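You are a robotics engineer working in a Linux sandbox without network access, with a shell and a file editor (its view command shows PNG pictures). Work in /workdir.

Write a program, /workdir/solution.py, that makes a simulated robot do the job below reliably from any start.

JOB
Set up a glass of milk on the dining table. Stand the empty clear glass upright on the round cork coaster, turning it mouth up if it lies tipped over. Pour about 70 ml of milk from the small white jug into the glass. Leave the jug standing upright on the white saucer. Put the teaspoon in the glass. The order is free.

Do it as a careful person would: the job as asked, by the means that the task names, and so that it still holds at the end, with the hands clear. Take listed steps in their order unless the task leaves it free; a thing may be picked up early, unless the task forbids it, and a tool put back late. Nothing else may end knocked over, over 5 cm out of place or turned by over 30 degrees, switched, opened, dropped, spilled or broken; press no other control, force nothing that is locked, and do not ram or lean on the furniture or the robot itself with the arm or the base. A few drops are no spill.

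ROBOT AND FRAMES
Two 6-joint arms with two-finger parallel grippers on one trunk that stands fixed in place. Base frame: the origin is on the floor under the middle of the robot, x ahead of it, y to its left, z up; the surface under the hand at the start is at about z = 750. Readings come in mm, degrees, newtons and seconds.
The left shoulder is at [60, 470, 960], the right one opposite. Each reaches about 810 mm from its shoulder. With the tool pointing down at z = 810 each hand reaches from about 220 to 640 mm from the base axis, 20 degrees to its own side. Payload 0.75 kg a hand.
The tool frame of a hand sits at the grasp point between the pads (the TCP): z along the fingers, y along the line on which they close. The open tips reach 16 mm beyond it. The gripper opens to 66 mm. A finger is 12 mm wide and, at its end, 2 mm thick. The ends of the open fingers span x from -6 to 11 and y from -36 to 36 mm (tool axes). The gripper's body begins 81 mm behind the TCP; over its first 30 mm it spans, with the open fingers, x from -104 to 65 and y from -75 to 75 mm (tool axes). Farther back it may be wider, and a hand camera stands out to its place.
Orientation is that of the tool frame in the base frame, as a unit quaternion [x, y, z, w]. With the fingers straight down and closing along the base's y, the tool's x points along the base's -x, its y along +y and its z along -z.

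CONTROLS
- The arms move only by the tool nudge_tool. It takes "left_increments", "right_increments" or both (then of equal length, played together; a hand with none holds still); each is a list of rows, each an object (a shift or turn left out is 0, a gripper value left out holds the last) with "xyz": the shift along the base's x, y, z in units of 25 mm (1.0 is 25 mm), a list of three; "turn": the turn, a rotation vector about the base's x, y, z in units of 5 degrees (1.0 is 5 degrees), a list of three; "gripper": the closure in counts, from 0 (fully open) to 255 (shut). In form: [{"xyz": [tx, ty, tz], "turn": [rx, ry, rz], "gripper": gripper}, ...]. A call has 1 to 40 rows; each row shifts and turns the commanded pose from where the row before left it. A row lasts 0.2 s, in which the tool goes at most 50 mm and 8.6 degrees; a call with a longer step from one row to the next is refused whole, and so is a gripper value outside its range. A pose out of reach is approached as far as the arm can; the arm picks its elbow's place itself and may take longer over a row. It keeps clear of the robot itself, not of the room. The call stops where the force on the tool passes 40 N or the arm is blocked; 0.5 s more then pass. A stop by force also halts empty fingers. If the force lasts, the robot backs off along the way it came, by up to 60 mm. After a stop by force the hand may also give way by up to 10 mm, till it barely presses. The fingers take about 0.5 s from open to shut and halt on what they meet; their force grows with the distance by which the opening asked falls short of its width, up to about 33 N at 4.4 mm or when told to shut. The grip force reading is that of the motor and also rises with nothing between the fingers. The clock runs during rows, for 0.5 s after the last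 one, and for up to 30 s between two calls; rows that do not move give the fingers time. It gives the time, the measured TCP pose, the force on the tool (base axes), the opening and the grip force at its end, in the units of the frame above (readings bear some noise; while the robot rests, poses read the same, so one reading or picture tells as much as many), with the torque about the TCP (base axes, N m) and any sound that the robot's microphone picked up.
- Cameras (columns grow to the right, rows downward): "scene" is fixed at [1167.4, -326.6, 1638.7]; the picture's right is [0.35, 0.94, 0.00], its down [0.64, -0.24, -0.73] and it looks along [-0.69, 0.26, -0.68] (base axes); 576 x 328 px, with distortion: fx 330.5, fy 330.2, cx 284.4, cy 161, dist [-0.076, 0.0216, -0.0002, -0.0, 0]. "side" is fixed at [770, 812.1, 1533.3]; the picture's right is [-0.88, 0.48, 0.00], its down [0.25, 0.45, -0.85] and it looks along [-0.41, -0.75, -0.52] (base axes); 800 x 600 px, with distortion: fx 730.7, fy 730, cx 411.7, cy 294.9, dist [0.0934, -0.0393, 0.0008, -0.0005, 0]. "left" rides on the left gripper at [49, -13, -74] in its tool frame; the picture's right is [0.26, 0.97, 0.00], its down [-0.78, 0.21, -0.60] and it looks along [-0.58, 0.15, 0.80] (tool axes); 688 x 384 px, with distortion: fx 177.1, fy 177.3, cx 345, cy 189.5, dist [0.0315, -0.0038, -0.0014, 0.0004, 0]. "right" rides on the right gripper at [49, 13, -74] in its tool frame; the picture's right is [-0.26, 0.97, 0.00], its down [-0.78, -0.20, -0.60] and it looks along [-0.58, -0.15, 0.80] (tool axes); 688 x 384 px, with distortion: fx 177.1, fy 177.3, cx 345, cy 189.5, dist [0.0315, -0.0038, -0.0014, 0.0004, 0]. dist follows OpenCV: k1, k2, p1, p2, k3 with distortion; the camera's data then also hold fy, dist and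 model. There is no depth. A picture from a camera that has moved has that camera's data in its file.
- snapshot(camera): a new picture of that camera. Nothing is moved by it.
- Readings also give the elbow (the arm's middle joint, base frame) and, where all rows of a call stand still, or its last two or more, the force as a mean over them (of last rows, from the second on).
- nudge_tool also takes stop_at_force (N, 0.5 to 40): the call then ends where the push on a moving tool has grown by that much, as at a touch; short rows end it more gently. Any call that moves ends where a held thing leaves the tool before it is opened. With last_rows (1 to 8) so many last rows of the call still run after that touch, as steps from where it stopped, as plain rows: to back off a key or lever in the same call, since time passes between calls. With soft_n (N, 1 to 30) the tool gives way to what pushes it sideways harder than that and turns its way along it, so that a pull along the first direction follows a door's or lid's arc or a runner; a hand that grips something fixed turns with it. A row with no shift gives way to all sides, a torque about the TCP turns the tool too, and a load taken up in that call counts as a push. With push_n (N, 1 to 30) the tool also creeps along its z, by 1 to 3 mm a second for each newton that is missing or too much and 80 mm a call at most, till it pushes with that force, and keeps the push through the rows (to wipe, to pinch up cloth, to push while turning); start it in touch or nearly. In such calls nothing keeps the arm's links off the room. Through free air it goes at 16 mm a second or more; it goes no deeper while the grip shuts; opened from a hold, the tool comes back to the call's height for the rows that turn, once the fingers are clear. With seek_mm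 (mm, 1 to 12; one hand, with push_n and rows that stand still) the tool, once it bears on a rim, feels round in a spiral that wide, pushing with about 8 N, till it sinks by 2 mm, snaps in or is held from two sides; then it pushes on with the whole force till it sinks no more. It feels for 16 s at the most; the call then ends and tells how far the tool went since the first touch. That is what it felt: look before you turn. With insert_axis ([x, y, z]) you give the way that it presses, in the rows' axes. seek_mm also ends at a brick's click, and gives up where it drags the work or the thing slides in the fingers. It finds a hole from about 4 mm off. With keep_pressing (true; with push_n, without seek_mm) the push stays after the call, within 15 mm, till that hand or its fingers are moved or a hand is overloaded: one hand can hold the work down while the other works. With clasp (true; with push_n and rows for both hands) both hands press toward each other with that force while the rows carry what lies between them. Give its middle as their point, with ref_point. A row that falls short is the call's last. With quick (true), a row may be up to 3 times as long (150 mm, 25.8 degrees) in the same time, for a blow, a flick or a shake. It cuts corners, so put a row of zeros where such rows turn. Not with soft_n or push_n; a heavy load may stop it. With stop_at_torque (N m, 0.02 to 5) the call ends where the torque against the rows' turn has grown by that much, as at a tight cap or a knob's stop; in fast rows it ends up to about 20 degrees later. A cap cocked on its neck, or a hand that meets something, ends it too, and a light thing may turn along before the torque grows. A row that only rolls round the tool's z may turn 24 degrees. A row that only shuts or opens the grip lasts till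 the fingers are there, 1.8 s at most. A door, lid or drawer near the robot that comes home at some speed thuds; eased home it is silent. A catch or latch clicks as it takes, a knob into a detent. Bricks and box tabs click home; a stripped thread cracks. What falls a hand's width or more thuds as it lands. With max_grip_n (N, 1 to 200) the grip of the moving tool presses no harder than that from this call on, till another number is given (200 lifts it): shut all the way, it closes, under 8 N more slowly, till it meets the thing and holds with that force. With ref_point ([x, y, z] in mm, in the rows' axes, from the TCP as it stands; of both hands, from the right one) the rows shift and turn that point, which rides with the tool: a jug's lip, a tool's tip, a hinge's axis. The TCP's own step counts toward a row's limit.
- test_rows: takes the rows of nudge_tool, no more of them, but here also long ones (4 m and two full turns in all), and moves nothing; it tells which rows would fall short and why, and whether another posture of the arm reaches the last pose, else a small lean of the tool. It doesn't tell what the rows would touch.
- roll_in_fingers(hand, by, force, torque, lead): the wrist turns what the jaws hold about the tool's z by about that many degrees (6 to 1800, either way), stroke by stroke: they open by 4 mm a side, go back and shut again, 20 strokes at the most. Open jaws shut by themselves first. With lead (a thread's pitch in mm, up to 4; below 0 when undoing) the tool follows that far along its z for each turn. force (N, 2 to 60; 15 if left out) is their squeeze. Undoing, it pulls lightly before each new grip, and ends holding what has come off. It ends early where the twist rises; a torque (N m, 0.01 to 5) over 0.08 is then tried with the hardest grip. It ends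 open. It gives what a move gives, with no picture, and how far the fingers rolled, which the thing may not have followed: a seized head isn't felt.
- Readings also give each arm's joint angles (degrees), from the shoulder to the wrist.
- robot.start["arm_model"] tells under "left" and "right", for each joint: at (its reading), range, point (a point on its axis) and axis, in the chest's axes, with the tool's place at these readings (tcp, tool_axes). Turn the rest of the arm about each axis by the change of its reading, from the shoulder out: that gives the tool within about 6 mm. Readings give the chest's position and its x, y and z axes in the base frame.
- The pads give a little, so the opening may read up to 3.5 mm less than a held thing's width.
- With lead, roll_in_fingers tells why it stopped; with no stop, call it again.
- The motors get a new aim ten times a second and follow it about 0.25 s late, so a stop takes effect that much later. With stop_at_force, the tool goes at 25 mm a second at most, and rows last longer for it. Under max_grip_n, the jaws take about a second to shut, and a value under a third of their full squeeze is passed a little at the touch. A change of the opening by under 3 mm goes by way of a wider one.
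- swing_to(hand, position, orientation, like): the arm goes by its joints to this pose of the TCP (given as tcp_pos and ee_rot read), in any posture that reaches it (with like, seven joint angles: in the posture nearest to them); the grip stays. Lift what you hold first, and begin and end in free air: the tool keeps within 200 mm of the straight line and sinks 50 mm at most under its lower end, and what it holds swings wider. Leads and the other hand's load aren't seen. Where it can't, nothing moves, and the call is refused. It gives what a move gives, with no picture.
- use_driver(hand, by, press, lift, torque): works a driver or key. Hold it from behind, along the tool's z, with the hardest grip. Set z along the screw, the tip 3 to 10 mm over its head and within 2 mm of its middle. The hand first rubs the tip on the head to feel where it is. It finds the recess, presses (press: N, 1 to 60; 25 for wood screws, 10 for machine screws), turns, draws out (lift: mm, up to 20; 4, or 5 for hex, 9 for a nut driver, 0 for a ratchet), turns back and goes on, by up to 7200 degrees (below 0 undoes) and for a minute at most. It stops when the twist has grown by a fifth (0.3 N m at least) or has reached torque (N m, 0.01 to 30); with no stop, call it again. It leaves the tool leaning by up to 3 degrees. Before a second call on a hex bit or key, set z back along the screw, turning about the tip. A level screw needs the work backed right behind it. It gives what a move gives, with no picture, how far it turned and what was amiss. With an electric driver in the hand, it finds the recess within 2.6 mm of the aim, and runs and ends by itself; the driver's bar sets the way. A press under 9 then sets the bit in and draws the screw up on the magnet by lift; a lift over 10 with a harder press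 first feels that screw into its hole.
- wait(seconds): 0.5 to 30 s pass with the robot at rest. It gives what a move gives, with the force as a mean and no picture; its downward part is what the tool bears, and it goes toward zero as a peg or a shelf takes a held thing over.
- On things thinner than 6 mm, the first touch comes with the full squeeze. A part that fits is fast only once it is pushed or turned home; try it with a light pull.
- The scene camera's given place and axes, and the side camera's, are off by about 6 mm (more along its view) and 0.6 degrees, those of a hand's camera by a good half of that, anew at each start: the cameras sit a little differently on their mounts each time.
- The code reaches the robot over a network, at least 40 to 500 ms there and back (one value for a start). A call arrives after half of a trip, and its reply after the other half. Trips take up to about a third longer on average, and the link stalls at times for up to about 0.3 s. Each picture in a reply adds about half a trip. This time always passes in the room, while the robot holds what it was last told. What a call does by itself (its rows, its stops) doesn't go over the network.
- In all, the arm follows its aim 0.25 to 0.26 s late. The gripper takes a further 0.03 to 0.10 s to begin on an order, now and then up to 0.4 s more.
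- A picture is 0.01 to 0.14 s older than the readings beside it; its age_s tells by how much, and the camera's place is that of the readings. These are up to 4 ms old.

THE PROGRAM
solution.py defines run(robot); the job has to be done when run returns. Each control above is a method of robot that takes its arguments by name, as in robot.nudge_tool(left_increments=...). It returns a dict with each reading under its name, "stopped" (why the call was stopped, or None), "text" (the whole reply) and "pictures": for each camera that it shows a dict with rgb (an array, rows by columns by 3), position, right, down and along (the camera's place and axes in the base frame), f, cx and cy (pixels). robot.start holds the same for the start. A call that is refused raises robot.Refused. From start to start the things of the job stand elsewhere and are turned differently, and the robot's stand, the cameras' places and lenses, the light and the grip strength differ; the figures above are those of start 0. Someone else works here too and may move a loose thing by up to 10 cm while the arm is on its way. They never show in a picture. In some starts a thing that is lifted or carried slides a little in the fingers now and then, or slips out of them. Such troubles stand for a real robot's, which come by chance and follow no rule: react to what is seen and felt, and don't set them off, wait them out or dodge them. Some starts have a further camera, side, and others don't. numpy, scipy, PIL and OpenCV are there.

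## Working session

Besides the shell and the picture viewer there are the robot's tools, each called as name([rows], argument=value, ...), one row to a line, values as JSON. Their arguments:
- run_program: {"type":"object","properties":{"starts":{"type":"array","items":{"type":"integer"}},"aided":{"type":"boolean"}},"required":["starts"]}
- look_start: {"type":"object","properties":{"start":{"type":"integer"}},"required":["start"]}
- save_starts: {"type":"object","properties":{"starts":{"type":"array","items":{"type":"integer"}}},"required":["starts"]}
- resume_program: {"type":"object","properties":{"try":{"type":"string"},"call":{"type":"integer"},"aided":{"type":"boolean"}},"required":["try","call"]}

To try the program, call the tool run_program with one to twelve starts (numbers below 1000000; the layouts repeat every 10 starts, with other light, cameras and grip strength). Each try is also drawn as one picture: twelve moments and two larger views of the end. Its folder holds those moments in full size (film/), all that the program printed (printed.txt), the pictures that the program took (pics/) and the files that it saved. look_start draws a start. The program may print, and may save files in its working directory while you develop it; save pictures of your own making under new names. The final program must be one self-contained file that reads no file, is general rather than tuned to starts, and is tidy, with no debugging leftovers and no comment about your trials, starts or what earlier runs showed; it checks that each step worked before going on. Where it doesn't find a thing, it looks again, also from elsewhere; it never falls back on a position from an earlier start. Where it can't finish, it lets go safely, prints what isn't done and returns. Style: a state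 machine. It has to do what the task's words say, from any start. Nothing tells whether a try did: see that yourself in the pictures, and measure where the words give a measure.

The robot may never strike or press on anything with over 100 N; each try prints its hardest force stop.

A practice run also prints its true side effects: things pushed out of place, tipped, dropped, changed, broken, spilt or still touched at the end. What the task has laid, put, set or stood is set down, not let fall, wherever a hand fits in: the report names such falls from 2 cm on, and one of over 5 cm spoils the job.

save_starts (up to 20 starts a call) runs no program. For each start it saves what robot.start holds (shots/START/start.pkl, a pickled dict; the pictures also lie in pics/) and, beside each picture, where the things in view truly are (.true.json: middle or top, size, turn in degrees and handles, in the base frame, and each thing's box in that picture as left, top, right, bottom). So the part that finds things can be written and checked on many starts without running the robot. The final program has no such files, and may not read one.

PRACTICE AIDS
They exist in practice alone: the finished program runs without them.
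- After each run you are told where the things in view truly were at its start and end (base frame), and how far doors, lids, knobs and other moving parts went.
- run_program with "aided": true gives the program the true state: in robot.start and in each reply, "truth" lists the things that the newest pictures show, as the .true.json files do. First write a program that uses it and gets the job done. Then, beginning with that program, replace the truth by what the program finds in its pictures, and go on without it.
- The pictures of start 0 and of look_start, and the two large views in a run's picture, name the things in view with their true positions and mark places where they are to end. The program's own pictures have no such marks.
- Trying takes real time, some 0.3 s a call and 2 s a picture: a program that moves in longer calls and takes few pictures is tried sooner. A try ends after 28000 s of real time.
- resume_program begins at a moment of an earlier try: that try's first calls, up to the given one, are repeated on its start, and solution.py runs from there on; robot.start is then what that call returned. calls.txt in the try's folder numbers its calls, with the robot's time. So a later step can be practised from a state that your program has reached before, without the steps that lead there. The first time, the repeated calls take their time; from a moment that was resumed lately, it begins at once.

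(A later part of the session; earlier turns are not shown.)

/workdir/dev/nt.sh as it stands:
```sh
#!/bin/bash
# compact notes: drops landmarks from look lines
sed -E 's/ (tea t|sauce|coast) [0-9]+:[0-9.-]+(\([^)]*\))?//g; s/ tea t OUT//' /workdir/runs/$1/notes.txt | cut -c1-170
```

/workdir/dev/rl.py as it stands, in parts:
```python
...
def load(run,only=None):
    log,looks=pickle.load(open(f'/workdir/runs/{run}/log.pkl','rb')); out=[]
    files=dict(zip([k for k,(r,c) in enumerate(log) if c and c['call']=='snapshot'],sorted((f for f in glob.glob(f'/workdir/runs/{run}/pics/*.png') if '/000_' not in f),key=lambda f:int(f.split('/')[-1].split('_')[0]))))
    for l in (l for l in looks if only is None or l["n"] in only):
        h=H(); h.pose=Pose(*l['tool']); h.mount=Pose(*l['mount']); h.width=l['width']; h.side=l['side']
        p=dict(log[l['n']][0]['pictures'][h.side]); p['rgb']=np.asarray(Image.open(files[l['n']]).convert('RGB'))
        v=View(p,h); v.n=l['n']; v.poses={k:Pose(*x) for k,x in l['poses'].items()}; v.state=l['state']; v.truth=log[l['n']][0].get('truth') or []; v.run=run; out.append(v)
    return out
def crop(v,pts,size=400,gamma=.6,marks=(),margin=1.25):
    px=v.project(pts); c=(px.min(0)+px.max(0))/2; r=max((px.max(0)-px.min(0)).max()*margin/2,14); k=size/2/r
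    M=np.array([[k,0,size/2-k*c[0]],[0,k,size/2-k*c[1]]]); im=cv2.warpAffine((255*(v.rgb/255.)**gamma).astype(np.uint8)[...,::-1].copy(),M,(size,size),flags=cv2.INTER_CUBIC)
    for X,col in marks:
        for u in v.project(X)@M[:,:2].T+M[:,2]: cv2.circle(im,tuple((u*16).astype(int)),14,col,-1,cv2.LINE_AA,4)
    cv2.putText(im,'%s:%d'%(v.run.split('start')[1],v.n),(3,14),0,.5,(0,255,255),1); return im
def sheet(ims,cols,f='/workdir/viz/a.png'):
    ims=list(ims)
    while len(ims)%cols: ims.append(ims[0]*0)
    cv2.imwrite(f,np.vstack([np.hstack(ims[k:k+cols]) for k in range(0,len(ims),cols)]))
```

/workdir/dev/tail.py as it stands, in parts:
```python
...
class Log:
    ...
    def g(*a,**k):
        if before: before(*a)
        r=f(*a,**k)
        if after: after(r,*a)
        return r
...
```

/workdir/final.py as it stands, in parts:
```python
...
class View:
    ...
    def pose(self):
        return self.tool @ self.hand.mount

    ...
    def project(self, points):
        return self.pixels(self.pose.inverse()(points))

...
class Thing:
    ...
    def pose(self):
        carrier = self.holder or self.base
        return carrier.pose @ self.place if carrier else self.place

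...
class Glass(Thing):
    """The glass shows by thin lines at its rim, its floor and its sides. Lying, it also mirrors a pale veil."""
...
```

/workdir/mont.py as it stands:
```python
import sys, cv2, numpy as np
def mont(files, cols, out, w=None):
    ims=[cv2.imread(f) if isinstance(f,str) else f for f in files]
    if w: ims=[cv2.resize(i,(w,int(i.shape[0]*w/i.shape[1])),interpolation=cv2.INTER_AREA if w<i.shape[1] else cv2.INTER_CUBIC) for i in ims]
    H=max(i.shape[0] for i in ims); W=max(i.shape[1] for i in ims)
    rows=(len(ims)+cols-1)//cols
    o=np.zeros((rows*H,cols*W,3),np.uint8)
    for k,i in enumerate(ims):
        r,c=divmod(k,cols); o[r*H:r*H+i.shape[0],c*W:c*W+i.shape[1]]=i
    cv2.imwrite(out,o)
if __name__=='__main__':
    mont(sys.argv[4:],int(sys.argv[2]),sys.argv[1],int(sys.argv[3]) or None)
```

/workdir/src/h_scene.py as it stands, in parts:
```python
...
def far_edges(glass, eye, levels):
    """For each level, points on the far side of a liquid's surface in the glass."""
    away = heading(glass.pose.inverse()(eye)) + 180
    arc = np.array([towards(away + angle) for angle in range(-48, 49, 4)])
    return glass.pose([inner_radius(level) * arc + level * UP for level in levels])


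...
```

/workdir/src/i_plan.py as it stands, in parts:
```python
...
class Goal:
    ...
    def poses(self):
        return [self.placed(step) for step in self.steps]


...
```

run_program(starts=[70,71,72,73,74,75,76,77,78,79,48,57], aided=true)

```text
start 70: the program ran to its end; ended at 740 s after 490 calls; force stops 0; side effects: none; picture: runs/016_start70/film.png
truly, at the start (base frame, mm): tumbler middle [445.0, -113.0, 788.0], turned -71.0 degrees; coaster top [403.0, 176.0, 756.0], turned -98.0 degrees; milk jug middle [371.0, -311.0, 800.0], turned 88.0 degrees; saucer top [626.0, -424.0, 756.0], turned 64.0 degrees; teaspoon middle [454.0, -15.0, 757.0], turned -138.0 degrees; lid middle [600.0, -100.0, 857.0], turned 0.0 degrees
truly, at the end (base frame, mm): tumbler middle [406.0, 174.0, 802.0], turned -72.0 degrees; coaster top [404.0, 174.0, 756.0], turned -98.0 degrees; milk jug middle [619.0, -442.0, 806.0], turned -119.0 degrees; saucer top [626.0, -424.0, 756.0], turned 64.0 degrees; teaspoon middle [413.0, 186.0, 825.0], turned -103.0 degrees; coaster middle [404.0, 174.0, 753.0], turned -98.0 degrees; saucer middle [626.0, -424.0, 760.0], turned 64.0 degrees
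Setback: the teaspoon is not seen where it was.
Done. The glass holds 68 ml.

start 71: the program ran to its end; ended at 480 s after 368 calls; force stops 0; side effects: none; picture: runs/016_start71/film.png
truly, at the start (base frame, mm): tumbler middle [479.0, -86.0, 788.0], turned 82.0 degrees; coaster top [339.0, 80.0, 756.0], turned 164.0 degrees; milk jug middle [319.0, -188.0, 800.0], turned 7.0 degrees; saucer top [542.0, -344.0, 756.0], turned -27.0 degrees; teaspoon middle [466.0, 147.0, 757.0], turned -60.0 degrees
truly, at the end (base frame, mm): tumbler middle [339.0, 77.0, 802.0], turned -52.0 degrees; coaster top [340.0, 78.0, 756.0], turned 163.0 degrees; milk jug middle [550.0, -359.0, 806.0], turned -61.0 degrees; saucer top [542.0, -344.0, 756.0], turned -27.0 degrees; teaspoon middle [330.0, 69.0, 823.0], turned 46.0 degrees; saucer middle [542.0, -344.0, 760.0], turned -27.0 degrees
Done. The glass holds 66 ml.

start 72: the program ran to its end; ended at 682 s after 524 calls; force stops 3, the hardest at 40 N; side effects: none; picture: runs/016_start72/film.png
truly, at the start (base frame, mm): tumbler middle [482.0, -103.0, 787.0], turned -64.0 degrees; coaster top [304.0, 41.0, 756.0], turned -82.0 degrees; milk jug middle [399.0, -157.0, 800.0], turned 133.0 degrees; saucer top [651.0, -286.0, 756.0], turned -92.0 degrees; teaspoon middle [441.0, 163.0, 757.0], turned 112.0 degrees
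truly, at the end (base frame, mm): tumbler middle [392.0, -96.0, 796.0], turned -20.0 degrees; coaster top [304.0, 41.0, 756.0], turned -82.0 degrees; milk jug middle [643.0, -278.0, 806.0], turned 115.0 degrees; saucer top [651.0, -286.0, 756.0], turned -92.0 degrees; teaspoon middle [441.0, 163.0, 757.0], turned 112.0 degrees
Setback: the glass is not seen where it was.
Setback: the right arm was stopped: stopped in row 1 (right hand): the force on the tool passed its limit at 40 N (the readings are from after the stop); the commanded pose is now the measured one.
Setback: the right arm was stopped: stopped in row 1 (right hand): the force on the tool passed its limit at 40 N (the readings are from after the stop); the commanded pose is now the measured one.
Setback: the right arm was stopped: stopped in row 1 (right hand): the force on the tool passed its limit at 40 N (the readings are from after the stop); the commanded pose is now the measured one.
Setback: the jug is not seen where it was.
Not found: jug.
Not done: the glass on the coaster; the jug on the saucer; the teaspoon in the glass. The glass holds 65 ml.

start 73: the program ran to its end; ended at 567 s after 453 calls; force stops 0; side effects: none; picture: runs/016_start73/film.png
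truly, at the start (base frame, mm): tumbler middle [479.0, -86.0, 788.0], turned 82.0 degrees; coaster top [298.0, -36.0, 756.0], turned -55.0 degrees; milk jug middle [463.0, -225.0, 800.0], turned 91.0 degrees; saucer top [627.0, -268.0, 756.0], turned 115.0 degrees; teaspoon middle [563.0, 28.0, 757.0], turned 136.0 degrees
truly, at the end (base frame, mm): tumbler middle [300.0, -32.0, 802.0], turned -51.0 degrees; coaster top [298.0, -35.0, 756.0], turned -55.0 degrees; milk jug middle [632.0, -284.0, 806.0], turned -62.0 degrees; saucer top [627.0, -268.0, 756.0], turned 115.0 degrees; teaspoon middle [312.0, -38.0, 823.0], turned 148.0 degrees
Done. The glass holds 66 ml.

start 74: the program ran to its end; ended at 541 s after 451 calls; force stops 0; side effects: none; picture: runs/016_start74/film.png
truly, at the start (base frame, mm): tumbler middle [479.0, -86.0, 788.0], turned 82.0 degrees; coaster top [313.0, -30.0, 756.0], turned 45.0 degrees; milk jug middle [311.0, -177.0, 800.0], turned 97.0 degrees; saucer top [536.0, -406.0, 756.0], turned 51.0 degrees; teaspoon middle [443.0, 161.0, 757.0], turned -173.0 degrees
truly, at the end (base frame, mm): tumbler middle [316.0, -24.0, 802.0], turned -62.0 degrees; coaster top [314.0, -28.0, 756.0], turned 45.0 degrees; milk jug middle [541.0, -426.0, 806.0], turned -76.0 degrees; saucer top [536.0, -406.0, 756.0], turned 51.0 degrees; teaspoon middle [308.0, -33.0, 823.0], turned 45.0 degrees; saucer middle [536.0, -406.0, 760.0], turned 51.0 degrees
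Setback: the jug is not between the fingers.
Done. The glass holds 63 ml.

start 75: the program ran to its end; ended at 534 s after 424 calls; force stops 0; side effects: none; picture: runs/016_start75/film.png
truly, at the start (base frame, mm): tumbler middle [474.0, -131.0, 788.0], turned -80.0 degrees; coaster top [368.0, -33.0, 756.0], turned 39.0 degrees; milk jug middle [377.0, -324.0, 800.0], turned 1.0 degrees; saucer top [576.0, -279.0, 756.0], turned 137.0 degrees; teaspoon middle [632.0, 109.0, 757.0], turned -177.0 degrees
truly, at the end (base frame, mm): tumbler middle [376.0, -29.0, 802.0], turned -131.0 degrees; coaster top [371.0, -32.0, 756.0], turned 39.0 degrees; milk jug middle [584.0, -297.0, 806.0], turned -73.0 degrees; saucer top [576.0, -279.0, 756.0], turned 137.0 degrees; teaspoon middle [389.0, -31.0, 824.0], turned -177.0 degrees; saucer middle [576.0, -279.0, 760.0], turned 137.0 degrees
Done. The glass holds 62 ml.

start 76: the program ran to its end; ended at 547 s after 315 calls; force stops 0; side effects: none; picture: runs/016_start76/film.png
truly, at the start (base frame, mm): tumbler middle [479.0, -86.0, 788.0], turned 82.0 degrees; coaster top [338.0, 3.0, 756.0], turned -60.0 degrees; milk jug middle [362.0, -296.0, 800.0], turned 108.0 degrees; saucer top [543.0, -270.0, 756.0], turned -91.0 degrees; teaspoon middle [578.0, 70.0, 757.0], turned 74.0 degrees
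truly, at the end (base frame, mm): tumbler middle [339.0, 4.0, 802.0], turned -52.0 degrees; coaster top [338.0, 3.0, 756.0], turned -60.0 degrees; milk jug middle [553.0, -284.0, 806.0], turned -59.0 degrees; saucer top [543.0, -270.0, 756.0], turned -91.0 degrees; teaspoon middle [664.0, 82.0, 757.0], turned 73.0 degrees; saucer middle [543.0, -270.0, 760.0], turned -91.0 degrees
Setback: the teaspoon is not seen where it was.
No way to go on was found.
Not done: the teaspoon in the glass. The glass holds 66 ml.

start 77: the program ran to its end; ended at 493 s after 336 calls; force stops 0; side effects: none; picture: runs/016_start77/film.png
truly, at the start (base frame, mm): tumbler middle [479.0, -86.0, 788.0], turned 82.0 degrees; coaster top [251.0, 135.0, 756.0], turned -67.0 degrees; milk jug middle [412.0, -349.0, 800.0], turned -83.0 degrees; saucer top [652.0, -283.0, 756.0], turned -114.0 degrees; teaspoon middle [635.0, 123.0, 757.0], turned 157.0 degrees; lid middle [600.0, -100.0, 857.0], turned 0.0 degrees
truly, at the end (base frame, mm): tumbler middle [290.0, -46.0, 796.0], turned -68.0 degrees; coaster top [251.0, 135.0, 756.0], turned -67.0 degrees; milk jug middle [638.0, -278.0, 806.0], turned 151.0 degrees; saucer top [652.0, -283.0, 756.0], turned -114.0 degrees; teaspoon middle [635.0, 123.0, 757.0], turned 157.0 degrees; coaster middle [251.0, 135.0, 753.0], turned -67.0 degrees
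Setback: the jug is not seen where it was.
Not found: jug.
Not done: the glass on the coaster; the jug on the saucer; the teaspoon in the glass. The glass holds 66 ml.

start 78: the program ran to its end; ended at 689 s after 461 calls; force stops 0; side effects: none; picture: runs/016_start78/film.png
truly, at the start (base frame, mm): tumbler middle [479.0, -86.0, 788.0], turned 82.0 degrees; coaster top [319.0, 170.0, 756.0], turned -96.0 degrees; milk jug middle [319.0, -273.0, 800.0], turned -84.0 degrees; saucer top [664.0, -396.0, 756.0], turned -123.0 degrees; teaspoon middle [473.0, 184.0, 757.0], turned 81.0 degrees
truly, at the end (base frame, mm): tumbler middle [293.0, -44.0, 796.0], turned -67.0 degrees; coaster top [319.0, 170.0, 756.0], turned -96.0 degrees; milk jug middle [658.0, -388.0, 806.0], turned 111.0 degrees; saucer top [664.0, -396.0, 756.0], turned -124.0 degrees; teaspoon middle [473.0, 184.0, 757.0], turned 81.0 degrees; coaster middle [319.0, 170.0, 753.0], turned -96.0 degrees
Setback: no milk is seen in the glass.
Setback: no milk is seen in the glass.
Setback: the jug is not seen where it was.
Not found: jug.
Not done: the glass on the coaster; the jug on the saucer; the teaspoon in the glass. The glass holds 66 ml.

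start 79: the program ran to its end; ended at 557 s after 426 calls; force stops 0; side effects: none; picture: runs/016_start79/film.png
truly, at the start (base frame, mm): tumbler middle [479.0, -86.0, 788.0], turned 82.0 degrees; coaster top [367.0, -23.0, 756.0], turned -134.0 degrees; milk jug middle [309.0, -271.0, 800.0], turned -12.0 degrees; saucer top [498.0, -466.0, 756.0], turned 81.0 degrees; teaspoon middle [571.0, 181.0, 757.0], turned -78.0 degrees
truly, at the end (base frame, mm): tumbler middle [368.0, -20.0, 802.0], turned 154.0 degrees; coaster top [367.0, -23.0, 756.0], turned -134.0 degrees; milk jug middle [501.0, -484.0, 806.0], turned -75.0 degrees; saucer top [498.0, -466.0, 756.0], turned 81.0 degrees; teaspoon middle [380.0, -24.0, 823.0], turned 164.0 degrees; saucer middle [498.0, -466.0, 760.0], turned 81.0 degrees
Setback: the teaspoon is not seen where it was.
Done. The glass holds 63 ml.

start 48: the program ran to its end; ended at 512 s after 398 calls; force stops 0; side effects: none; picture: runs/016_start48/film.png
truly, at the start (base frame, mm): tumbler middle [479.0, -86.0, 788.0], turned 82.0 degrees; coaster top [319.0, 170.0, 756.0], turned -96.0 degrees; milk jug middle [319.0, -273.0, 800.0], turned -84.0 degrees; saucer top [664.0, -396.0, 756.0], turned -123.0 degrees; teaspoon middle [473.0, 184.0, 757.0], turned 81.0 degrees; lid middle [600.0, -100.0, 857.0], turned 0.0 degrees
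truly, at the end (base frame, mm): tumbler middle [320.0, 165.0, 802.0], turned -60.0 degrees; coaster top [320.0, 169.0, 756.0], turned -96.0 degrees; milk jug middle [650.0, -383.0, 806.0], turned 126.0 degrees; saucer top [664.0, -396.0, 756.0], turned -124.0 degrees; teaspoon middle [310.0, 157.0, 823.0], turned 30.0 degrees; coaster middle [320.0, 169.0, 753.0], turned -96.0 degrees
Done. The glass holds 69 ml.

start 57: the program ran to its end; ended at 1000 s after 704 calls; force stops 3, the hardest at 40 N; side effects: none; picture: runs/016_start57/film.png
truly, at the start (base frame, mm): tumbler middle [479.0, -86.0, 788.0], turned 82.0 degrees; coaster top [251.0, 135.0, 756.0], turned -67.0 degrees; milk jug middle [412.0, -349.0, 800.0], turned -83.0 degrees; saucer top [652.0, -283.0, 756.0], turned -114.0 degrees; teaspoon middle [635.0, 123.0, 757.0], turned 157.0 degrees; lid middle [600.0, -100.0, 857.0], turned 0.0 degrees
truly, at the end (base frame, mm): tumbler middle [249.0, 130.0, 802.0], turned -62.0 degrees; coaster top [252.0, 133.0, 756.0], turned -67.0 degrees; milk jug middle [638.0, -277.0, 806.0], turned 161.0 degrees; saucer top [652.0, -283.0, 756.0], turned -114.0 degrees; teaspoon middle [235.0, 126.0, 822.0], turned 16.0 degrees; coaster middle [252.0, 133.0, 753.0], turned -67.0 degrees
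Setback: the right arm was stopped: stopped in row 1 (right hand): the force on the tool passed its limit at 40 N (the readings are from after the stop); the commanded pose is now the measured one.
Setback: the right arm was stopped: stopped in row 1 (right hand): the force on the tool passed its limit at 40 N (the readings are from after the stop); the commanded pose is now the measured one.
Setback: the right arm was stopped: stopped in row 2 (right hand): the force on the tool passed its limit at 40 N (the readings are from after the stop); the commanded pose is now the measured one.
Setback: the teaspoon is not seen where it was.
Setback: the teaspoon is not between the fingers.
Done. The glass holds 65 ml.
```

```bash
cd /workdir; for s in 72 77 78; do echo "--- $s"; n=$(grep "jug is not seen" runs/016_start$s/notes.txt | sed -E 's/\[([0-9]+).*/\1/'); awk -F'[][ ]' -v n=$n '$2>=n-22 && $2<=n+8' runs/016_start$s/notes.txt | sed -E 's/ (tea t|coast|glass|teasp) ([0-9]+:[0-9.-]+|OUT)(\([^)]*\))?//g' | grep -v "force" | cut -c1-130; done; wc -l /tmp/kr.txt; grep FAILED /tmp/kr.txt | cut -c1-200
```

```text
--- 72
[419 538s]   look r w4.5 1/0.3 sauce 116:1.00(1,3,0) jug*r25 251:0.82(-1,-1,-1 t8/8)
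[421 541s]   look r w4.5 1/0.0 sauce 94:1.00(1,3,0) jug*r25 101:0.96(-0,0,-2 t7/8)
[421 541s] == set_down
[424 543s]   look r w4.5 0/0.0 sauce 92:1.00(1,3,0) jug*r25 100:0.97(-1,0,-2 t8/8)
[426 545s]   look r w4.5 0/0.0 sauce 80:1.00(1,3,0) jug*r25 92:1.00(-0,-0,-1 t8/9)
[434 552s]    pressed: height 9.6 -> -2.3 in 7
[436 554s]   look r w29.7 1/0.1 sauce 99:0.88(1,4,0) jug 65:1.00(-4,-2,0)
[439 558s]   look r w29.7 1/0.1 sauce 132:0.97(1,4,0) jug OUT(-1,-3,0)
[440 558s]   look r w29.7 0/0.0 sauce 132:0.97(1,4,0) jug OUT(-1,-3,0)
[440 558s] PRINT Setback: the jug is not seen where it was.
[440 558s] == recover
[440 558s] == survey
[443 564s]   look r w65.9 0/0.1 sauce 35:1.00(1,4,0)
[445 566s]   look r w65.9 0/0.1 sauce 35:0.85(1,4,0)
[447 568s]   look r w65.9 0/0.2
--- 77
[230 344s]   look r w4.1 0/0.0 sauce 63:1.00(5,-2,0) jug*r27 105:0.70(-0,0,-1 t8/8)
[234 348s]   look r w4.1 0/0.0 sauce 62:1.00(5,-2,0) jug*r27 97:0.73(0,0,-1 t7/8)
[246 358s]    pressed: height 9.0 -> -2.2 in 7
[248 360s]   look r w29.2 1/0.1 sauce 82:0.81(5,-1,0) jug 86:0.44(-1,-4,0)
[251 364s]   look r w29.1 0/0.1 sauce 134:1.00(5,-1,0) jug OUT(-1,-4,0)
[252 364s]   look r w29.1 0/0.1 sauce 134:1.00(5,-1,0) jug OUT(-1,-4,0)
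[252 364s] PRINT Setback: the jug is not seen where it was.
[252 364s] == recover
[252 364s] == survey
[255 370s]   look r w66.0 1/0.1 sauce 32:1.00(5,-1,0)
[257 372s]   look r w66.0 1/0.2 sauce 35:0.85(5,-1,0)
[259 374s]   look r w66.0 1/0.1
--- 78
[355 523s]   look r w4.5 0/0.0 sauce 66:1.00(6,-9,0) jug*r27 103:0.99(-0,0,-1 t8/8)
[358 526s]   look r w4.5 0/0.0 sauce 65:1.00(5,-9,0) jug*r27 95:0.99(-1,0,-1 t8/9)
[371 539s]    pressed: height 8.5 -> -1.9 in 7
[373 541s]   look r w28.7 1/0.2 sauce 68:1.00(5,-8,0) jug 91:1.00(-2,-1,-1)
[376 545s]   look r w28.6 1/0.1 sauce 127:0.92(5,-8,0) jug OUT(0,1,0)
[377 545s]   look r w28.6 0/0.0 sauce 128:0.92(5,-8,0) jug OUT(1,1,0)
[377 545s] PRINT Setback: the jug is not seen where it was.
[377 545s] == recover
[377 545s] == survey
[380 553s]   look r w65.8 2/0.2 sauce 34:0.85(5,-8,0)
[382 556s]   look r w65.8 1/0.1 sauce 24:1.00(5,-8,0)
[384 558s]   look r w65.8 1/0.1 sauce 21:1.00(5,-8,0)
120 /tmp/kr.txt
22 FAILED sb 0 picks 2 q3 48 4s coast(309,5,0) jug(297,-215,165) sauce(663,-291,0) teasp(608,-9,-160) glass(446,-107,87)
36 FAILED sb 0 picks 3 q3 56 3s coast(279,50,0) jug(440,-286,-114) sauce(582,-358,0) teasp(615,31,51) glass(460,-98,87)
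41 FAILED sb 0 picks 4 q3 60 5s coast(491,90,0) jug(331,-199,-54) sauce(554,-363,0) teasp(561,51,-136) glass(478,-114,87)
59 FAILED sb 0 picks 3 q3 68 4s coast(344,146,0) jug(326,-258,67) sauce(524,-423,0) teasp(634,2,-24) glass(472,-126,87)
69 FAILED sb 0 picks 2 q3 81 266s coast(359,125,0) jug(294,-351,-166) sauce(723,-360,0) teasp(619,42,169) glass(466,-88,87)
95 FAILED sb 0 picks 0 q3 0 57s coast(337,165,0) jug(322,-264,148) sauce(576,-436,0) teasp(596,146,150) glass(380,-148,87)
99 FAILED sb 0 picks 3 q3 69 4s coast(447,67,0) jug(422,-325,108) sauce(614,-375,0) teasp(618,72,-136) glass(468,-98,87)
107 FAILED sb 0 picks 3 q3 61 5s coast(354,67,0) jug(365,-202,177) sauce(508,-383,0) teasp(638,15,-66) glass(434,-32,87)
108 FAILED sb 0 picks 3 q3 69 5s coast(387,102,0) jug(321,-262,86) sauce(508,-370,0) teasp(619,73,-137) glass(466,-110,87)
115 FAILED sb 0 picks 3 q3 58 4s coast(386,158,0) jug(432,-235,146) sauce(647,-413,0) teasp(615,-18,1) glass(445,-86,87)
```

```bash
cd /workdir && python mont.py viz/a.png 3 660 runs/016_start72/o43[69].jpg runs/016_start72/o449.jpg runs/016_start77/o251.jpg runs/016_start78/o376.jpg runs/015_start58/$(ls runs/015_start58 | grep '^o' | awk -v n=$(grep -n "" runs/015_start58/notes.txt | grep "take left glass" | head -1 | sed -E 's/.*\[([0-9]+) .*s\].*/\1/') '{k=substr($0,2,3)+0; if(k==n) print}')
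```

```text
(no output)
```

View /workdir/viz/a.png

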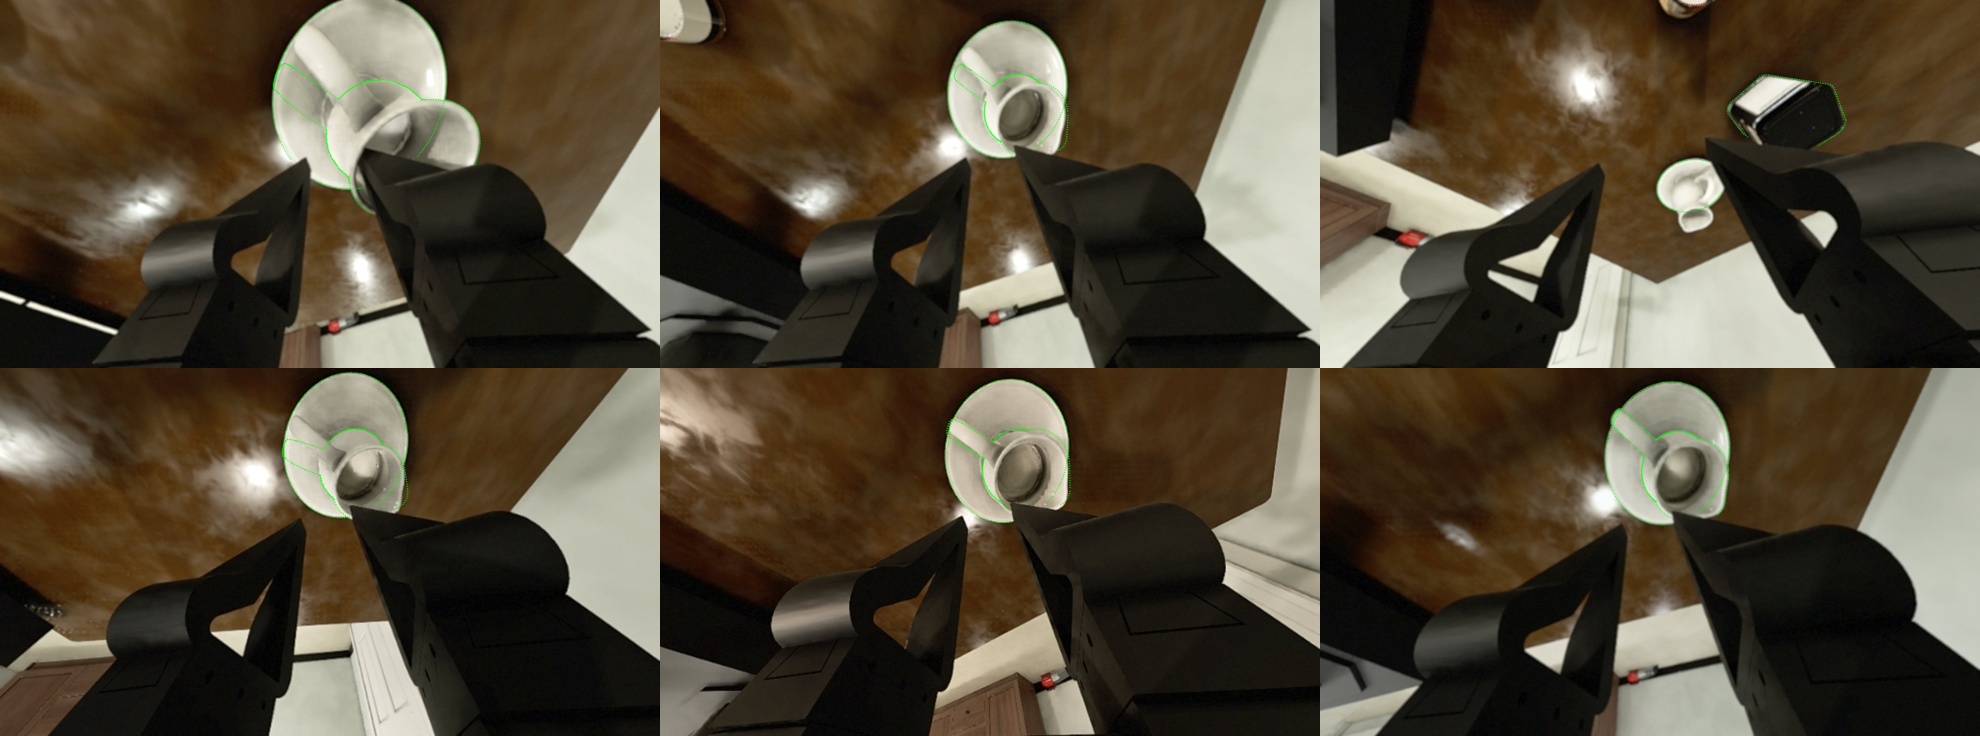

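```bash
cd /workdir && dev/nt.sh 016_start78 | grep -E "tilt|goal|PRINT|== take" | sed -E 's/ [0-9]+s\] +/] /' | cut -c1-70 | awk '/tilt/{if($3>50||$5>0)printf "%s ",$0; next}{print ""; printf "%s",$0}' | head -12; cat > /tmp/a.py <<'E'
exec(open('/workdir/dev/rl.py').read())
import re
N=[int(m[0]) for m in re.findall(r'\[(\d+) \d+s\] +tilt ([\d.]+) milk',open('runs/016_start78/notes.txt').read()) if float(m[1])>65]
print(N); V=load('016_start78',N); g=Glass(); ims=[]
for v in V[:2]+V[-3:]:
    g.place=v.poses['glass']; ims.append(crop(v,g.pose(g.corners),380,1,margin=1.3))
sheet(ims,5)
E
python /tmp/a.py
```

```text
[38] == take right glass ease 25 cost 0 tip [-36.6   0.   62. ] [ 63.5
[62] goal rest [290. -50. 750.] 90 q [57.6 26.8 97.5  4.7 52.5 54.6] r
[89] == take right jug ease 25 cost 1 tip [21.2 19.1 72.1] [ 31.2  12.
[110] goal pour glass 330 q [ 78.7  50.3  69.5 -70.4 100.9  -8. ] reac[158] tilt 51.5 milk 0.0 [162] tilt 53.6 milk 0.0 [167] tilt 57.2 milk 0.0 [173] tilt 60.1 milk 20.6 [179] tilt 63.4 milk 33.6 [187] tilt 66.0 milk 50.3 [195] tilt 68.2 milk 58.3 [201] tilt 69.2 milk 61.9 [205] tilt 69.9 milk 0.0 
[205] PRINT Setback: no milk is seen in the glass.
[209] goal pour glass 330 q [ 79.1  49.9  71.8 -72.7 100.8  -8.9] reac[231] tilt 33.0 milk 60.1 [235] tilt 36.3 milk 60.1 [239] tilt 39.5 milk 59.2 [243] tilt 41.9 milk 59.2 [247] tilt 44.9 milk 59.2 [251] tilt 48.4 milk 58.3 [255] tilt 51.0 milk 58.3 [259] tilt 52.9 milk 59.2 [263] tilt 58.3 milk 59.2 [267] tilt 59.2 milk 60.1 [271] tilt 62.9 milk 60.1 [275] tilt 65.2 milk 60.1 [279] tilt 66.1 milk 60.1 [283] tilt 66.9 milk 60.1 [287] tilt 67.8 milk 60.1 [291] tilt 69.2 milk 60.1 [295] tilt 70.0 milk 60.1 [301] tilt 70.9 milk 63.7 [305] tilt 71.8 milk 0.0 
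[305] PRINT Setback: no milk is seen in the glass.
[309] goal pour glass 330 q [ 79.1  50.4  71.1 -72.9 101.6  -8.9] reac[333] tilt 33.2 milk 66.4 [337] tilt 35.8 milk 67.3 [342] tilt 0.9 milk 66.4 
[344] goal rest saucer 120 q [  5.9  48.3  55.1   5.7  70.2 113.8] rea
[377] PRINT Setback: the jug is not seen where it was.
[460] PRINT Not found: jug.
[187, 195, 201, 205, 275, 279, 283, 287, 291, 295, 301, 305]
```

View /workdir/viz/a.png

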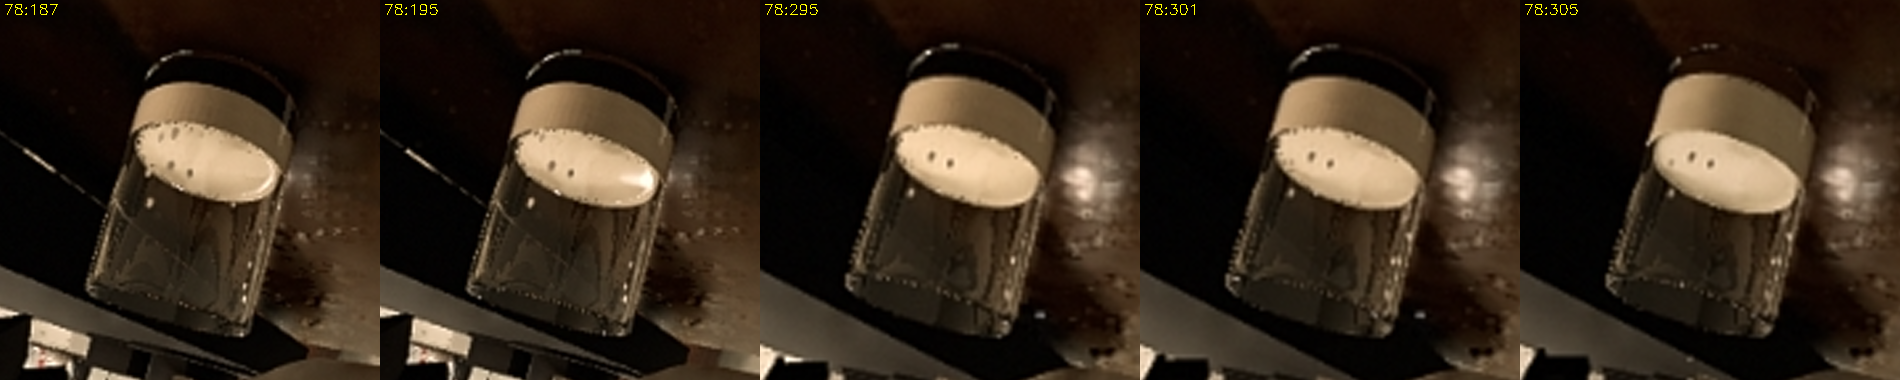

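```bash
cd /workdir && cat > dev/milkdata.py <<'E'
exec(open('/workdir/dev/rl.py').read())
import re,os
D=[]
for d in sorted(glob.glob('runs/01[3-9]_*')+glob.glob('runs/02*_*')):
    run=d.split('/')[1]; R=[(int(m[0]),float(m[1]),float(m[2])) for m in re.findall(r'\[(\d+) \d+s\] +tilt ([\d.]+) milk ([\d.]+)',open(d+'/notes.txt').read())]
    if not R: continue
    R=R[:1]+[r for r in R[1:] if r[1]>53 or r[1]<20]; V={v.n:v for v in load(run,[r[0] for r in R])}; g=Glass()
    for n,tilt,ml in R:
        v=V[n]; g.place=v.poses['glass']; levels=np.arange(0,70,.25); px=v.project(far_edges(g,v.pose.p,levels))
        rgb=np.stack([cv2.remap(v.rgb[...,c].astype(np.float32),px[...,0].astype(np.float32),px[...,1].astype(np.float32),cv2.INTER_CUBIC) for c in range(3)],-1)
        D.append(dict(run=run,n=n,tilt=tilt,ml=ml,rgb=rgb,coaster=g.pose.p[2]>753,side=v.hand.side))
pickle.dump(D,open('/tmp/milk.pkl','wb'))
E
python dev/milkdata.py; cat > /tmp/a.py <<'E'
import pickle,numpy as np,itertools
D=pickle.load(open('/tmp/milk.pkl','rb'))
for run,G in itertools.groupby(D,lambda d:d['run']):
    G=list(G)
    def f(d):
        c=d['rgb']; p=np.median(100*(c[...,2]+6)/(np.maximum(c[...,0],c[...,2])+6),1); w=np.median(c.min(-1),1); return p,w
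    p,w=f(G[0]); s='%s %s empty p%.0f..%.0f w%.0f..%.0f |'%(run[:3]+run[9:],'C' if G[0]['coaster'] else 'W',p[:48].min(),p[:48].max(),w[:48].min(),w[:48].max())
    F=[f(d) for d in G if d['tilt']>65 or d['tilt']<20]
    if F: print(s,'milk pmin %.0f ptop %.0f wmin %.0f wtop %.0f out %.0f'%(min(p[:80].min() for p,w in F),min(np.median(p[56:80]) for p,w in F),min(w[:80].min() for p,w in F),min(np.median(w[56:80]) for p,w in F),max(w[170:200].max() for p,w in F)))
E
python /tmp/a.py
```

```text
01350 W empty p28..65 w2..38 | milk pmin 81 ptop 82 wmin 145 wtop 151 out 22
01353 C empty p37..45 w43..68 | milk pmin 77 ptop 78 wmin 126 wtop 131 out 21
01355 C empty p50..57 w69..93 | milk pmin 91 ptop 92 wmin 166 wtop 173 out 34
01356 C empty p43..48 w49..75 | milk pmin 78 ptop 79 wmin 137 wtop 145 out 34
01357 W empty p48..81 w4..38 | milk pmin 93 ptop 94 wmin 147 wtop 158 out 47
01358 W empty p40..64 w6..35 | milk pmin 81 ptop 82 wmin 164 wtop 176 out 9
01450 W empty p31..67 w4..42 | milk pmin 81 ptop 83 wmin 153 wtop 160 out 26
01454 C empty p55..60 w50..87 | milk pmin 99 ptop 99 wmin 182 wtop 186 out 30
01457 W empty p51..83 w4..36 | milk pmin 93 ptop 94 wmin 164 wtop 175 out 27
01458 W empty p38..65 w7..37 | milk pmin 80 ptop 82 wmin 161 wtop 169 out 13
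01461 W empty p27..68 w2..47 | milk pmin 82 ptop 82 wmin 177 wtop 181 out 25
01463 C empty p46..53 w52..74 | milk pmin 88 ptop 88 wmin 143 wtop 146 out 30
01469 C empty p42..45 w50..58 | milk pmin 75 ptop 76 wmin 117 wtop 123 out 37
01545 C empty p39..46 w24..49 | milk pmin 79 ptop 80 wmin 117 wtop 130 out 30
01547 W empty p54..73 w12..38 | milk pmin 72 ptop 88 wmin 63 wtop 168 out 19
01550 W empty p43..71 w11..51 | milk pmin 81 ptop 90 wmin 130 wtop 213 out 31
01552 W empty p60..74 w24..50 | milk pmin 77 ptop 85 wmin 110 wtop 187 out 74
01558 W empty p48..71 w12..46 | milk pmin 79 ptop 89 wmin 130 wtop 227 out 25
01563 C empty p49..54 w61..80 | milk pmin 88 ptop 89 wmin 155 wtop 162 out 23
01648 W empty p48..76 w13..67 | milk pmin 66 ptop 90 wmin 53 wtop 208 out 32
01657 W empty p78..91 w15..54 | milk pmin 85 ptop 96 wmin 67 wtop 187 out 33
01670 W empty p61..80 w17..49 | milk pmin 73 ptop 87 wmin 64 wtop 154 out 26
01671 W empty p49..75 w10..56 | milk pmin 69 ptop 84 wmin 83 wtop 161 out 28
01672 W empty p53..85 w13..83 | milk pmin 61 ptop 85 wmin 44 wtop 143 out 58
01673 C empty p40..47 w52..73 | milk pmin 79 ptop 80 wmin 148 wtop 153 out 31
01674 C empty p42..53 w44..66 | milk pmin 77 ptop 80 wmin 104 wtop 142 out 19
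01675 C empty p37..42 w50..66 | milk pmin 73 ptop 74 wmin 142 wtop 148 out 35
01676 C empty p34..44 w25..43 | milk pmin 70 ptop 71 wmin 101 wtop 107 out 9
01677 W empty p45..70 w9..39 | milk pmin 82 ptop 85 wmin 141 wtop 152 out 19
01678 W empty p33..62 w3..36 | milk pmin 53 ptop 67 wmin 48 wtop 143 out 30
01679 W empty p61..85 w30..107 | milk pmin 82 ptop 84 wmin 141 wtop 151 out 49
```

```bash
cd /workdir && show(){ awk -F'[][ ]' -v a=$2 -v b=$3 '$2>=a && $2<=b' runs/016_start$1/notes.txt | sed -E "s/ ($4) ([0-9]+:[0-9.-]+|OUT)(\([^)]*\))?//g" | cut -c1-135; }; for s in 70 79 57 72; do echo "--- $s"; grep -B3 "Setback: the \(teaspoon\|glass\) is not" runs/016_start$s/notes.txt | sed -E 's/ (tea t|coast|sauce|jug) ([0-9]+:[0-9.-]+|OUT)(\([^)]*\))?//g' | cut -c1-120; done; for s in 72 57; do echo "--- $s"; grep -E "STOP|goal|== take|pressed" runs/016_start$s/notes.txt | sed -E 's/stopped in (row [0-9]+).*measured one/\1/' | cut -c1-120 | tail -n +4; done
```

```text
--- 70
[368 546s]   look l w28.9 2/0.2 teasp OUT(-7,-2,0)
[372 550s]   look l w20.2 1/0.1 teasp OUT(-4,2,0)
[373 550s]   look l w20.2 1/0.1 teasp OUT(-4,2,0)
[373 550s] PRINT Setback: the teaspoon is not seen where it was.
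--- 79
[305 386s]   look l w19.9 1/0.1 teasp 89:0.91(0,-3,0)
[307 389s]   look l w19.9 0/0.0 teasp OUT(59,-68,0)
[308 389s]   look l w19.9 0/0.0 teasp OUT(59,-68,0)
[308 389s] PRINT Setback: the teaspoon is not seen where it was.
--- 57
[508 720s]   look l w19.8 1/0.1 teasp 89:0.69(-2,1,0) glass 44:0.73(-0,1,0)
[512 725s]   look l w19.8 2/0.3 teasp OUT(-2,2,0) glass 26:0.70(-0,1,0)
[513 725s]   look l w19.8 0/0.1 teasp OUT(-2,2,0) glass 26:0.55(-0,1,0)
[513 725s] PRINT Setback: the teaspoon is not seen where it was.
--
[564 802s]   look l w19.6 0/0.1 teasp OUT(-2,2,0) glass 21:0.26(-1,1,0)
[565 802s]   look l w19.6 1/0.1 teasp 151:0.25(-2,2,0) glass 21:0.26(-1,1,0)
[571 808s]    pressed: height 5.9 -> -0.5 in 4
[572 809s] PRINT Setback: the teaspoon is not between the fingers.
--- 72
[83 116s]   look r w28.6 1/0.2 glass OUT(-4,-53,-2)
[89 122s]   look r w28.6 0/0.0 glass OUT(-4,-53,-2)
[90 122s]   look r w28.6 0/0.0 glass OUT(-4,-53,-2)
[90 122s] PRINT Setback: the glass is not seen where it was.
--- 72
[81 108s] == take right glass ease 25 cost 0 tip [-36.6   0.   62. ] [ 60.4  43.2 100.3 -97.8  59.3  51.3]
[117 161s] == take right glass ease 25 cost 0 tip [-36.6   0.   62. ] [ 63.6  50.6  82.4 -85.4  64.1  38.5]
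[140 191s]    goal rest [ 390. -100.  750.] 90 q [43.2 32.  88.7  4.7 57.9 42.9] reach 30
[165 217s]    pressed: height 9.7 -> 0.4 in 6
[170 223s] == take right jug ease 25 cost 1 tip [21.2 19.1 72.1] [ 34.3  23.1 102.3  -3.4  53.6 -33.6]
[197 249s]    goal pour glass 135 q [ 28.7  48.4  76.3  77.1 103.4 -82.6] reach 29
[292 376s]    goal rest [ 490. -150.  750.] 120 q [ 35.5  44.4  64.2   8.7  76.8 -43.7] reach 29
[315 430s]    pressed: height 9.3 -> 1.2 in 6
[320 436s] == take right jug ease 17 cost 1 tip [21.2 19.1 72.1] [ 39.5  38.   75.9  -2.8  63.8 151.8]
[350 468s]    goal rest saucer 120 q [ 16.7  52.8  46.6   5.2  76.7 126.5] reach 27
[355 476s] STOP row 1 [[1.6, 0.4, -0.9], [15.2, 4.9, 2.1]]
[355 476s]    goal rest saucer 120 q [ 16.7  52.3  47.7   5.3  75.9 126.7] reach 27
[359 480s] STOP row 1 [[0.7, -0.3, 0.5], [14.7, 4.3, 2.6]]
[359 480s]    goal rest saucer 120 q [ 16.6  52.5  47.3   5.5  76.3 126.7] reach 27
[364 485s] STOP row 1 [[1.0, 0.2, -0.2], [9.9, 2.0, 1.3]]
[385 504s]    pressed: height 10.6 -> -0.8 in 6
[390 511s] == take right jug ease 17 cost 1 tip [21.2 19.1 72.1] [ 39.7  38.5  74.9  -2.9  64.5 150.6]
[417 534s]    goal rest saucer 135 q [ 16.8  50.8  50.3   3.1  74.2 112.8] reach 25
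[434 552s]    pressed: height 9.6 -> -2.3 in 7
--- 57
[91 136s] == take right jug ease 25 cost 1 tip [21.2 19.1 72.1] [ 14.4  21.2 105.4   7.8  57.4 -36.8]
[120 166s]    goal pour glass 330 q [ 78.4  50.5  71.  -72.4 101.2  -5. ] reach 27
[228 314s]    goal rest saucer 165 q [15.9 53.  46.1  2.5 77.9 82.6] reach 28
[238 355s] STOP row 1 [[4.1, -1.7, 5.1], [-26.1, -6.6, -4.8]]
[238 355s]    goal rest saucer 165 q [15.8 52.4 47.1  2.5 77.1 82.9] reach 27
[241 379s] STOP row 1 [[0.5, -1.0, 0.1], [-3.7, 0.0, -1.3]]
[241 379s]    goal rest saucer 165 q [15.8 52.3 47.2  2.5 77.1 83.2] reach 27
[242 406s] STOP row 2 [[0.3, -0.4, -0.6], [-5.1, -1.1, -2.5]]
[268 431s]    pressed: height 9.3 -> -1.3 in 7
[273 437s] == take right jug ease 25 cost 1 tip [21.2 19.1 72.1] [34.7 34.6 82.   3.9 58.8 82.3]
[300 491s]    goal rest saucer 165 q [16.1 52.8 46.6  1.7 77.6 83.8] reach 28
[322 537s]    pressed: height 9.2 -> -2.1 in 7
[327 542s] == take left glass ease 25 cost 0 tip [36.6  0.  65. ] [-64.8  41.2  70.3   3.6  65.2 117. ]
[384 600s]    pressed: height 9.6 -> 2.6 in 7
[389 605s] == take left glass ease 25 cost 0 tip [36.6  0.  65. ] [-65.8  41.3  70.8   3.2  64.1 113.3]
[415 628s]    goal rest coaster 105 q [-60.4  12.7 119.    2.6  45.5 107. ] reach 27
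[436 648s]    pressed: height 9.1 -> -0.3 in 6
[441 654s] == take left teaspoon ease 16 cost 12 tip [ 0.4 -2.   5.5] [-39.3  57.8  61.2  44.   32.7 137.7]
[470 683s]    pressed: height 6.1 -> 0.8 in 4
[476 688s]    goal rest [490. 150. 750.] 180 q [-52.6  46.1  86.7  58.8  47.6  89.4] reach 13
[497 708s]    pressed: height 9.2 -> -1.5 in 5
[503 714s] == take left teaspoon ease 25 cost 6 tip [-36.    0.7   2.8] [-32.7  50.9  66.5  -7.8  55.2 149.7]
[542 775s] == take left teaspoon ease 25 cost 6 tip [-36.    0.7   2.8] [-32.6  51.   66.4  -7.8  55.6 149.8]
[571 808s]    pressed: height 5.9 -> -0.5 in 4
[603 860s] == take left teaspoon ease 24 cost 0 tip [-36.   0.   0.] [-34.8  53.7  60.4   5.   65.9 142. ]
[636 896s]    pressed: height 8.0 -> 1.5 in 4
[640 900s]    goal dip glass 15 q [-42.1  40.6  92.4 -44.8  95.7 -37.5] reach 7
[669 944s]    pressed: height 8.0 -> 3.4 in 5
```

```bash
cd /workdir && python - <<'E'
import pickle,numpy as np
np.set_printoptions(precision=1,suppress=True,linewidth=200)
for run,rng in (('016_start72',range(426,440)),('016_start57',range(314,327))):
    log,_=pickle.load(open(f'/workdir/runs/{run}/log.pkl','rb'))
    for k in rng:
        r,c=log[k]; T=[t for t in r.get('truth') or [] if t['name']=='milk jug']
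        print(k,c['call'][:5],r.get('right_wrist_force'),r.get('right_tcp_pos'),r.get('right_gripper_width'),T and (T[0]['centre'],T[0].get('tilt'),T[0]['yaw']))
# force against q3 when loaded
import glob
for d in sorted(glob.glob('runs/016_*')):
    log,_=pickle.load(open(d+'/log.pkl','rb')); A=np.array([(r['right_joint angles'][3],np.linalg.norm(r['right_wrist_force'])) for r,c in log[1:] if c['call']=='nudge_tool' and 'right_increments' in c['kw']])
    print(d[-2:],*['%d:%s'%(a,'%.0f'%A[m,1].max() if m.any() else '-') for a in (44,48,52,56,60,66,74) for m in [(A[:,0]>=a)&(A[:,0]<a+(4 if a<60 else 7))]],end=' | ')
E
```

```text
426 snaps None None None ([632.0, -276.0, 823.0], 9, 134.0)
427 nudge [12.1, 3.0, 2.3] [612.8, -292.7, 856.5] 4.5 ([633.0, -276.0, 820.0], 9, 134.0)
428 nudge [-10.0, -3.1, 0.3] [612.8, -292.7, 856.2] 4.5 ([633.0, -276.0, 820.0], 9, 134.0)
429 nudge [1.1, -0.9, 2.5] [613.5, -292.4, 855.4] 4.5 ([634.0, -276.0, 819.0], 9, 134.0)
430 nudge [6.2, 0.4, 3.6] [613.8, -292.2, 853.0] 4.5 ([635.0, -275.0, 817.0], 10, 134.0)
431 nudge [7.2, 2.2, 3.5] [613.6, -292.3, 850.1] 4.5 ([634.0, -275.0, 814.0], 9, 134.0)
432 nudge [7.8, 1.3, 3.3] [612.8, -292.3, 846.5] 4.5 ([633.0, -276.0, 810.0], 9, 134.0)
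433 nudge [2.8, 0.3, 4.9] [613.2, -292.4, 844.3] 4.5 ([634.0, -275.0, 808.0], 9, 135.0)
434 nudge [9.0, 1.7, 6.9] [614.2, -292.1, 844.4] 4.5 ([635.0, -275.0, 808.0], 10, 134.0)
435 nudge [-12.8, -4.1, -2.3] [614.5, -292.1, 844.3] 29.7 ([646.0, -279.0, 806.0], 0, 112.0)
436 snaps None None None ([646.0, -279.0, 806.0], 0, 112.0)
437 nudge [-1.1, -1.0, -9.7] [610.7, -293.7, 892.7] 29.7 ([643.0, -278.0, 806.0], 0, 115.0)
438 nudge [-2.4, -1.2, -9.4] [608.4, -293.6, 924.1] 29.7 ([643.0, -278.0, 806.0], 0, 115.0)
439 snaps None None None ([643.0, -278.0, 806.0], 0, 115.0)
314 nudge [-23.4, -6.7, -4.6] [616.9, -302.4, 856.3] 3.8 ([629.0, -281.0, 819.0], 10, 166.0)
315 nudge [14.1, 2.8, 0.9] [615.7, -301.0, 855.7] 3.8 ([628.0, -280.0, 818.0], 10, 166.0)
316 nudge [-4.0, -0.7, 0.8] [616.3, -301.0, 854.8] 3.8 ([629.0, -280.0, 817.0], 10, 166.0)
317 nudge [4.6, 0.3, 2.4] [617.6, -300.6, 854.7] 3.8 ([630.0, -279.0, 817.0], 10, 166.0)
318 nudge [-0.8, -0.6, 3.2] [618.3, -300.1, 852.7] 3.8 ([631.0, -279.0, 815.0], 10, 166.0)
319 nudge [0.4, -1.0, 2.7] [618.7, -300.2, 849.4] 3.8 ([631.0, -279.0, 812.0], 10, 166.0)
320 nudge [7.9, 2.0, 2.5] [617.9, -300.4, 846.1] 3.8 ([630.0, -279.0, 809.0], 10, 166.0)
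321 nudge [1.2, -0.4, 3.3] [618.1, -300.3, 844.3] 3.8 ([631.0, -279.0, 807.0], 10, 166.0)
322 nudge [-3.5, -1.7, 4.7] [618.8, -300.2, 844.2] 3.8 ([631.0, -279.0, 807.0], 10, 166.0)
323 nudge [-0.7, 0.4, 4.9] [619.5, -300.0, 844.1] 29.1 ([639.0, -277.0, 806.0], 1, 161.0)
324 snaps None None None ([639.0, -277.0, 806.0], 1, 161.0)
325 nudge [-2.9, -1.8, -9.7] [618.4, -300.6, 894.9] 29.1 ([638.0, -277.0, 806.0], 0, 161.0)
326 nudge [-3.2, -1.3, -9.4] [614.2, -300.3, 925.2] 29.1 ([638.0, -277.0, 806.0], 0, 161.0)
48 44:- 48:- 52:20 56:31 60:29 66:29 74:22 | 57 44:36 48:37 52:- 56:32 60:26 66:28 74:27 | 70 44:- 48:- 52:10 56:32 60:28 66:28 74:24 | 71 44:- 48:- 52:- 56:- 60:- 66:21 74:24 | 72 44:34 48:39 52:33 56:33 60:32 66:30 74:24 | 73 44:- 48:- 52:- 56:- 60:26 66:24 74:22 | 74 44:- 48:- 52:- 56:- 60:28 66:28 74:23 | 75 44:20 48:33 52:32 56:27 60:29 66:23 74:21 | 76 44:- 48:31 52:28 56:30 60:29 66:27 74:8 | 77 44:41 48:38 52:27 56:29 60:15 66:26 74:25 | 78 44:- 48:30 52:33 56:28 60:26 66:27 74:25 | 79 44:- 48:- 52:- 56:30 60:29 66:28 74:23 | 
```

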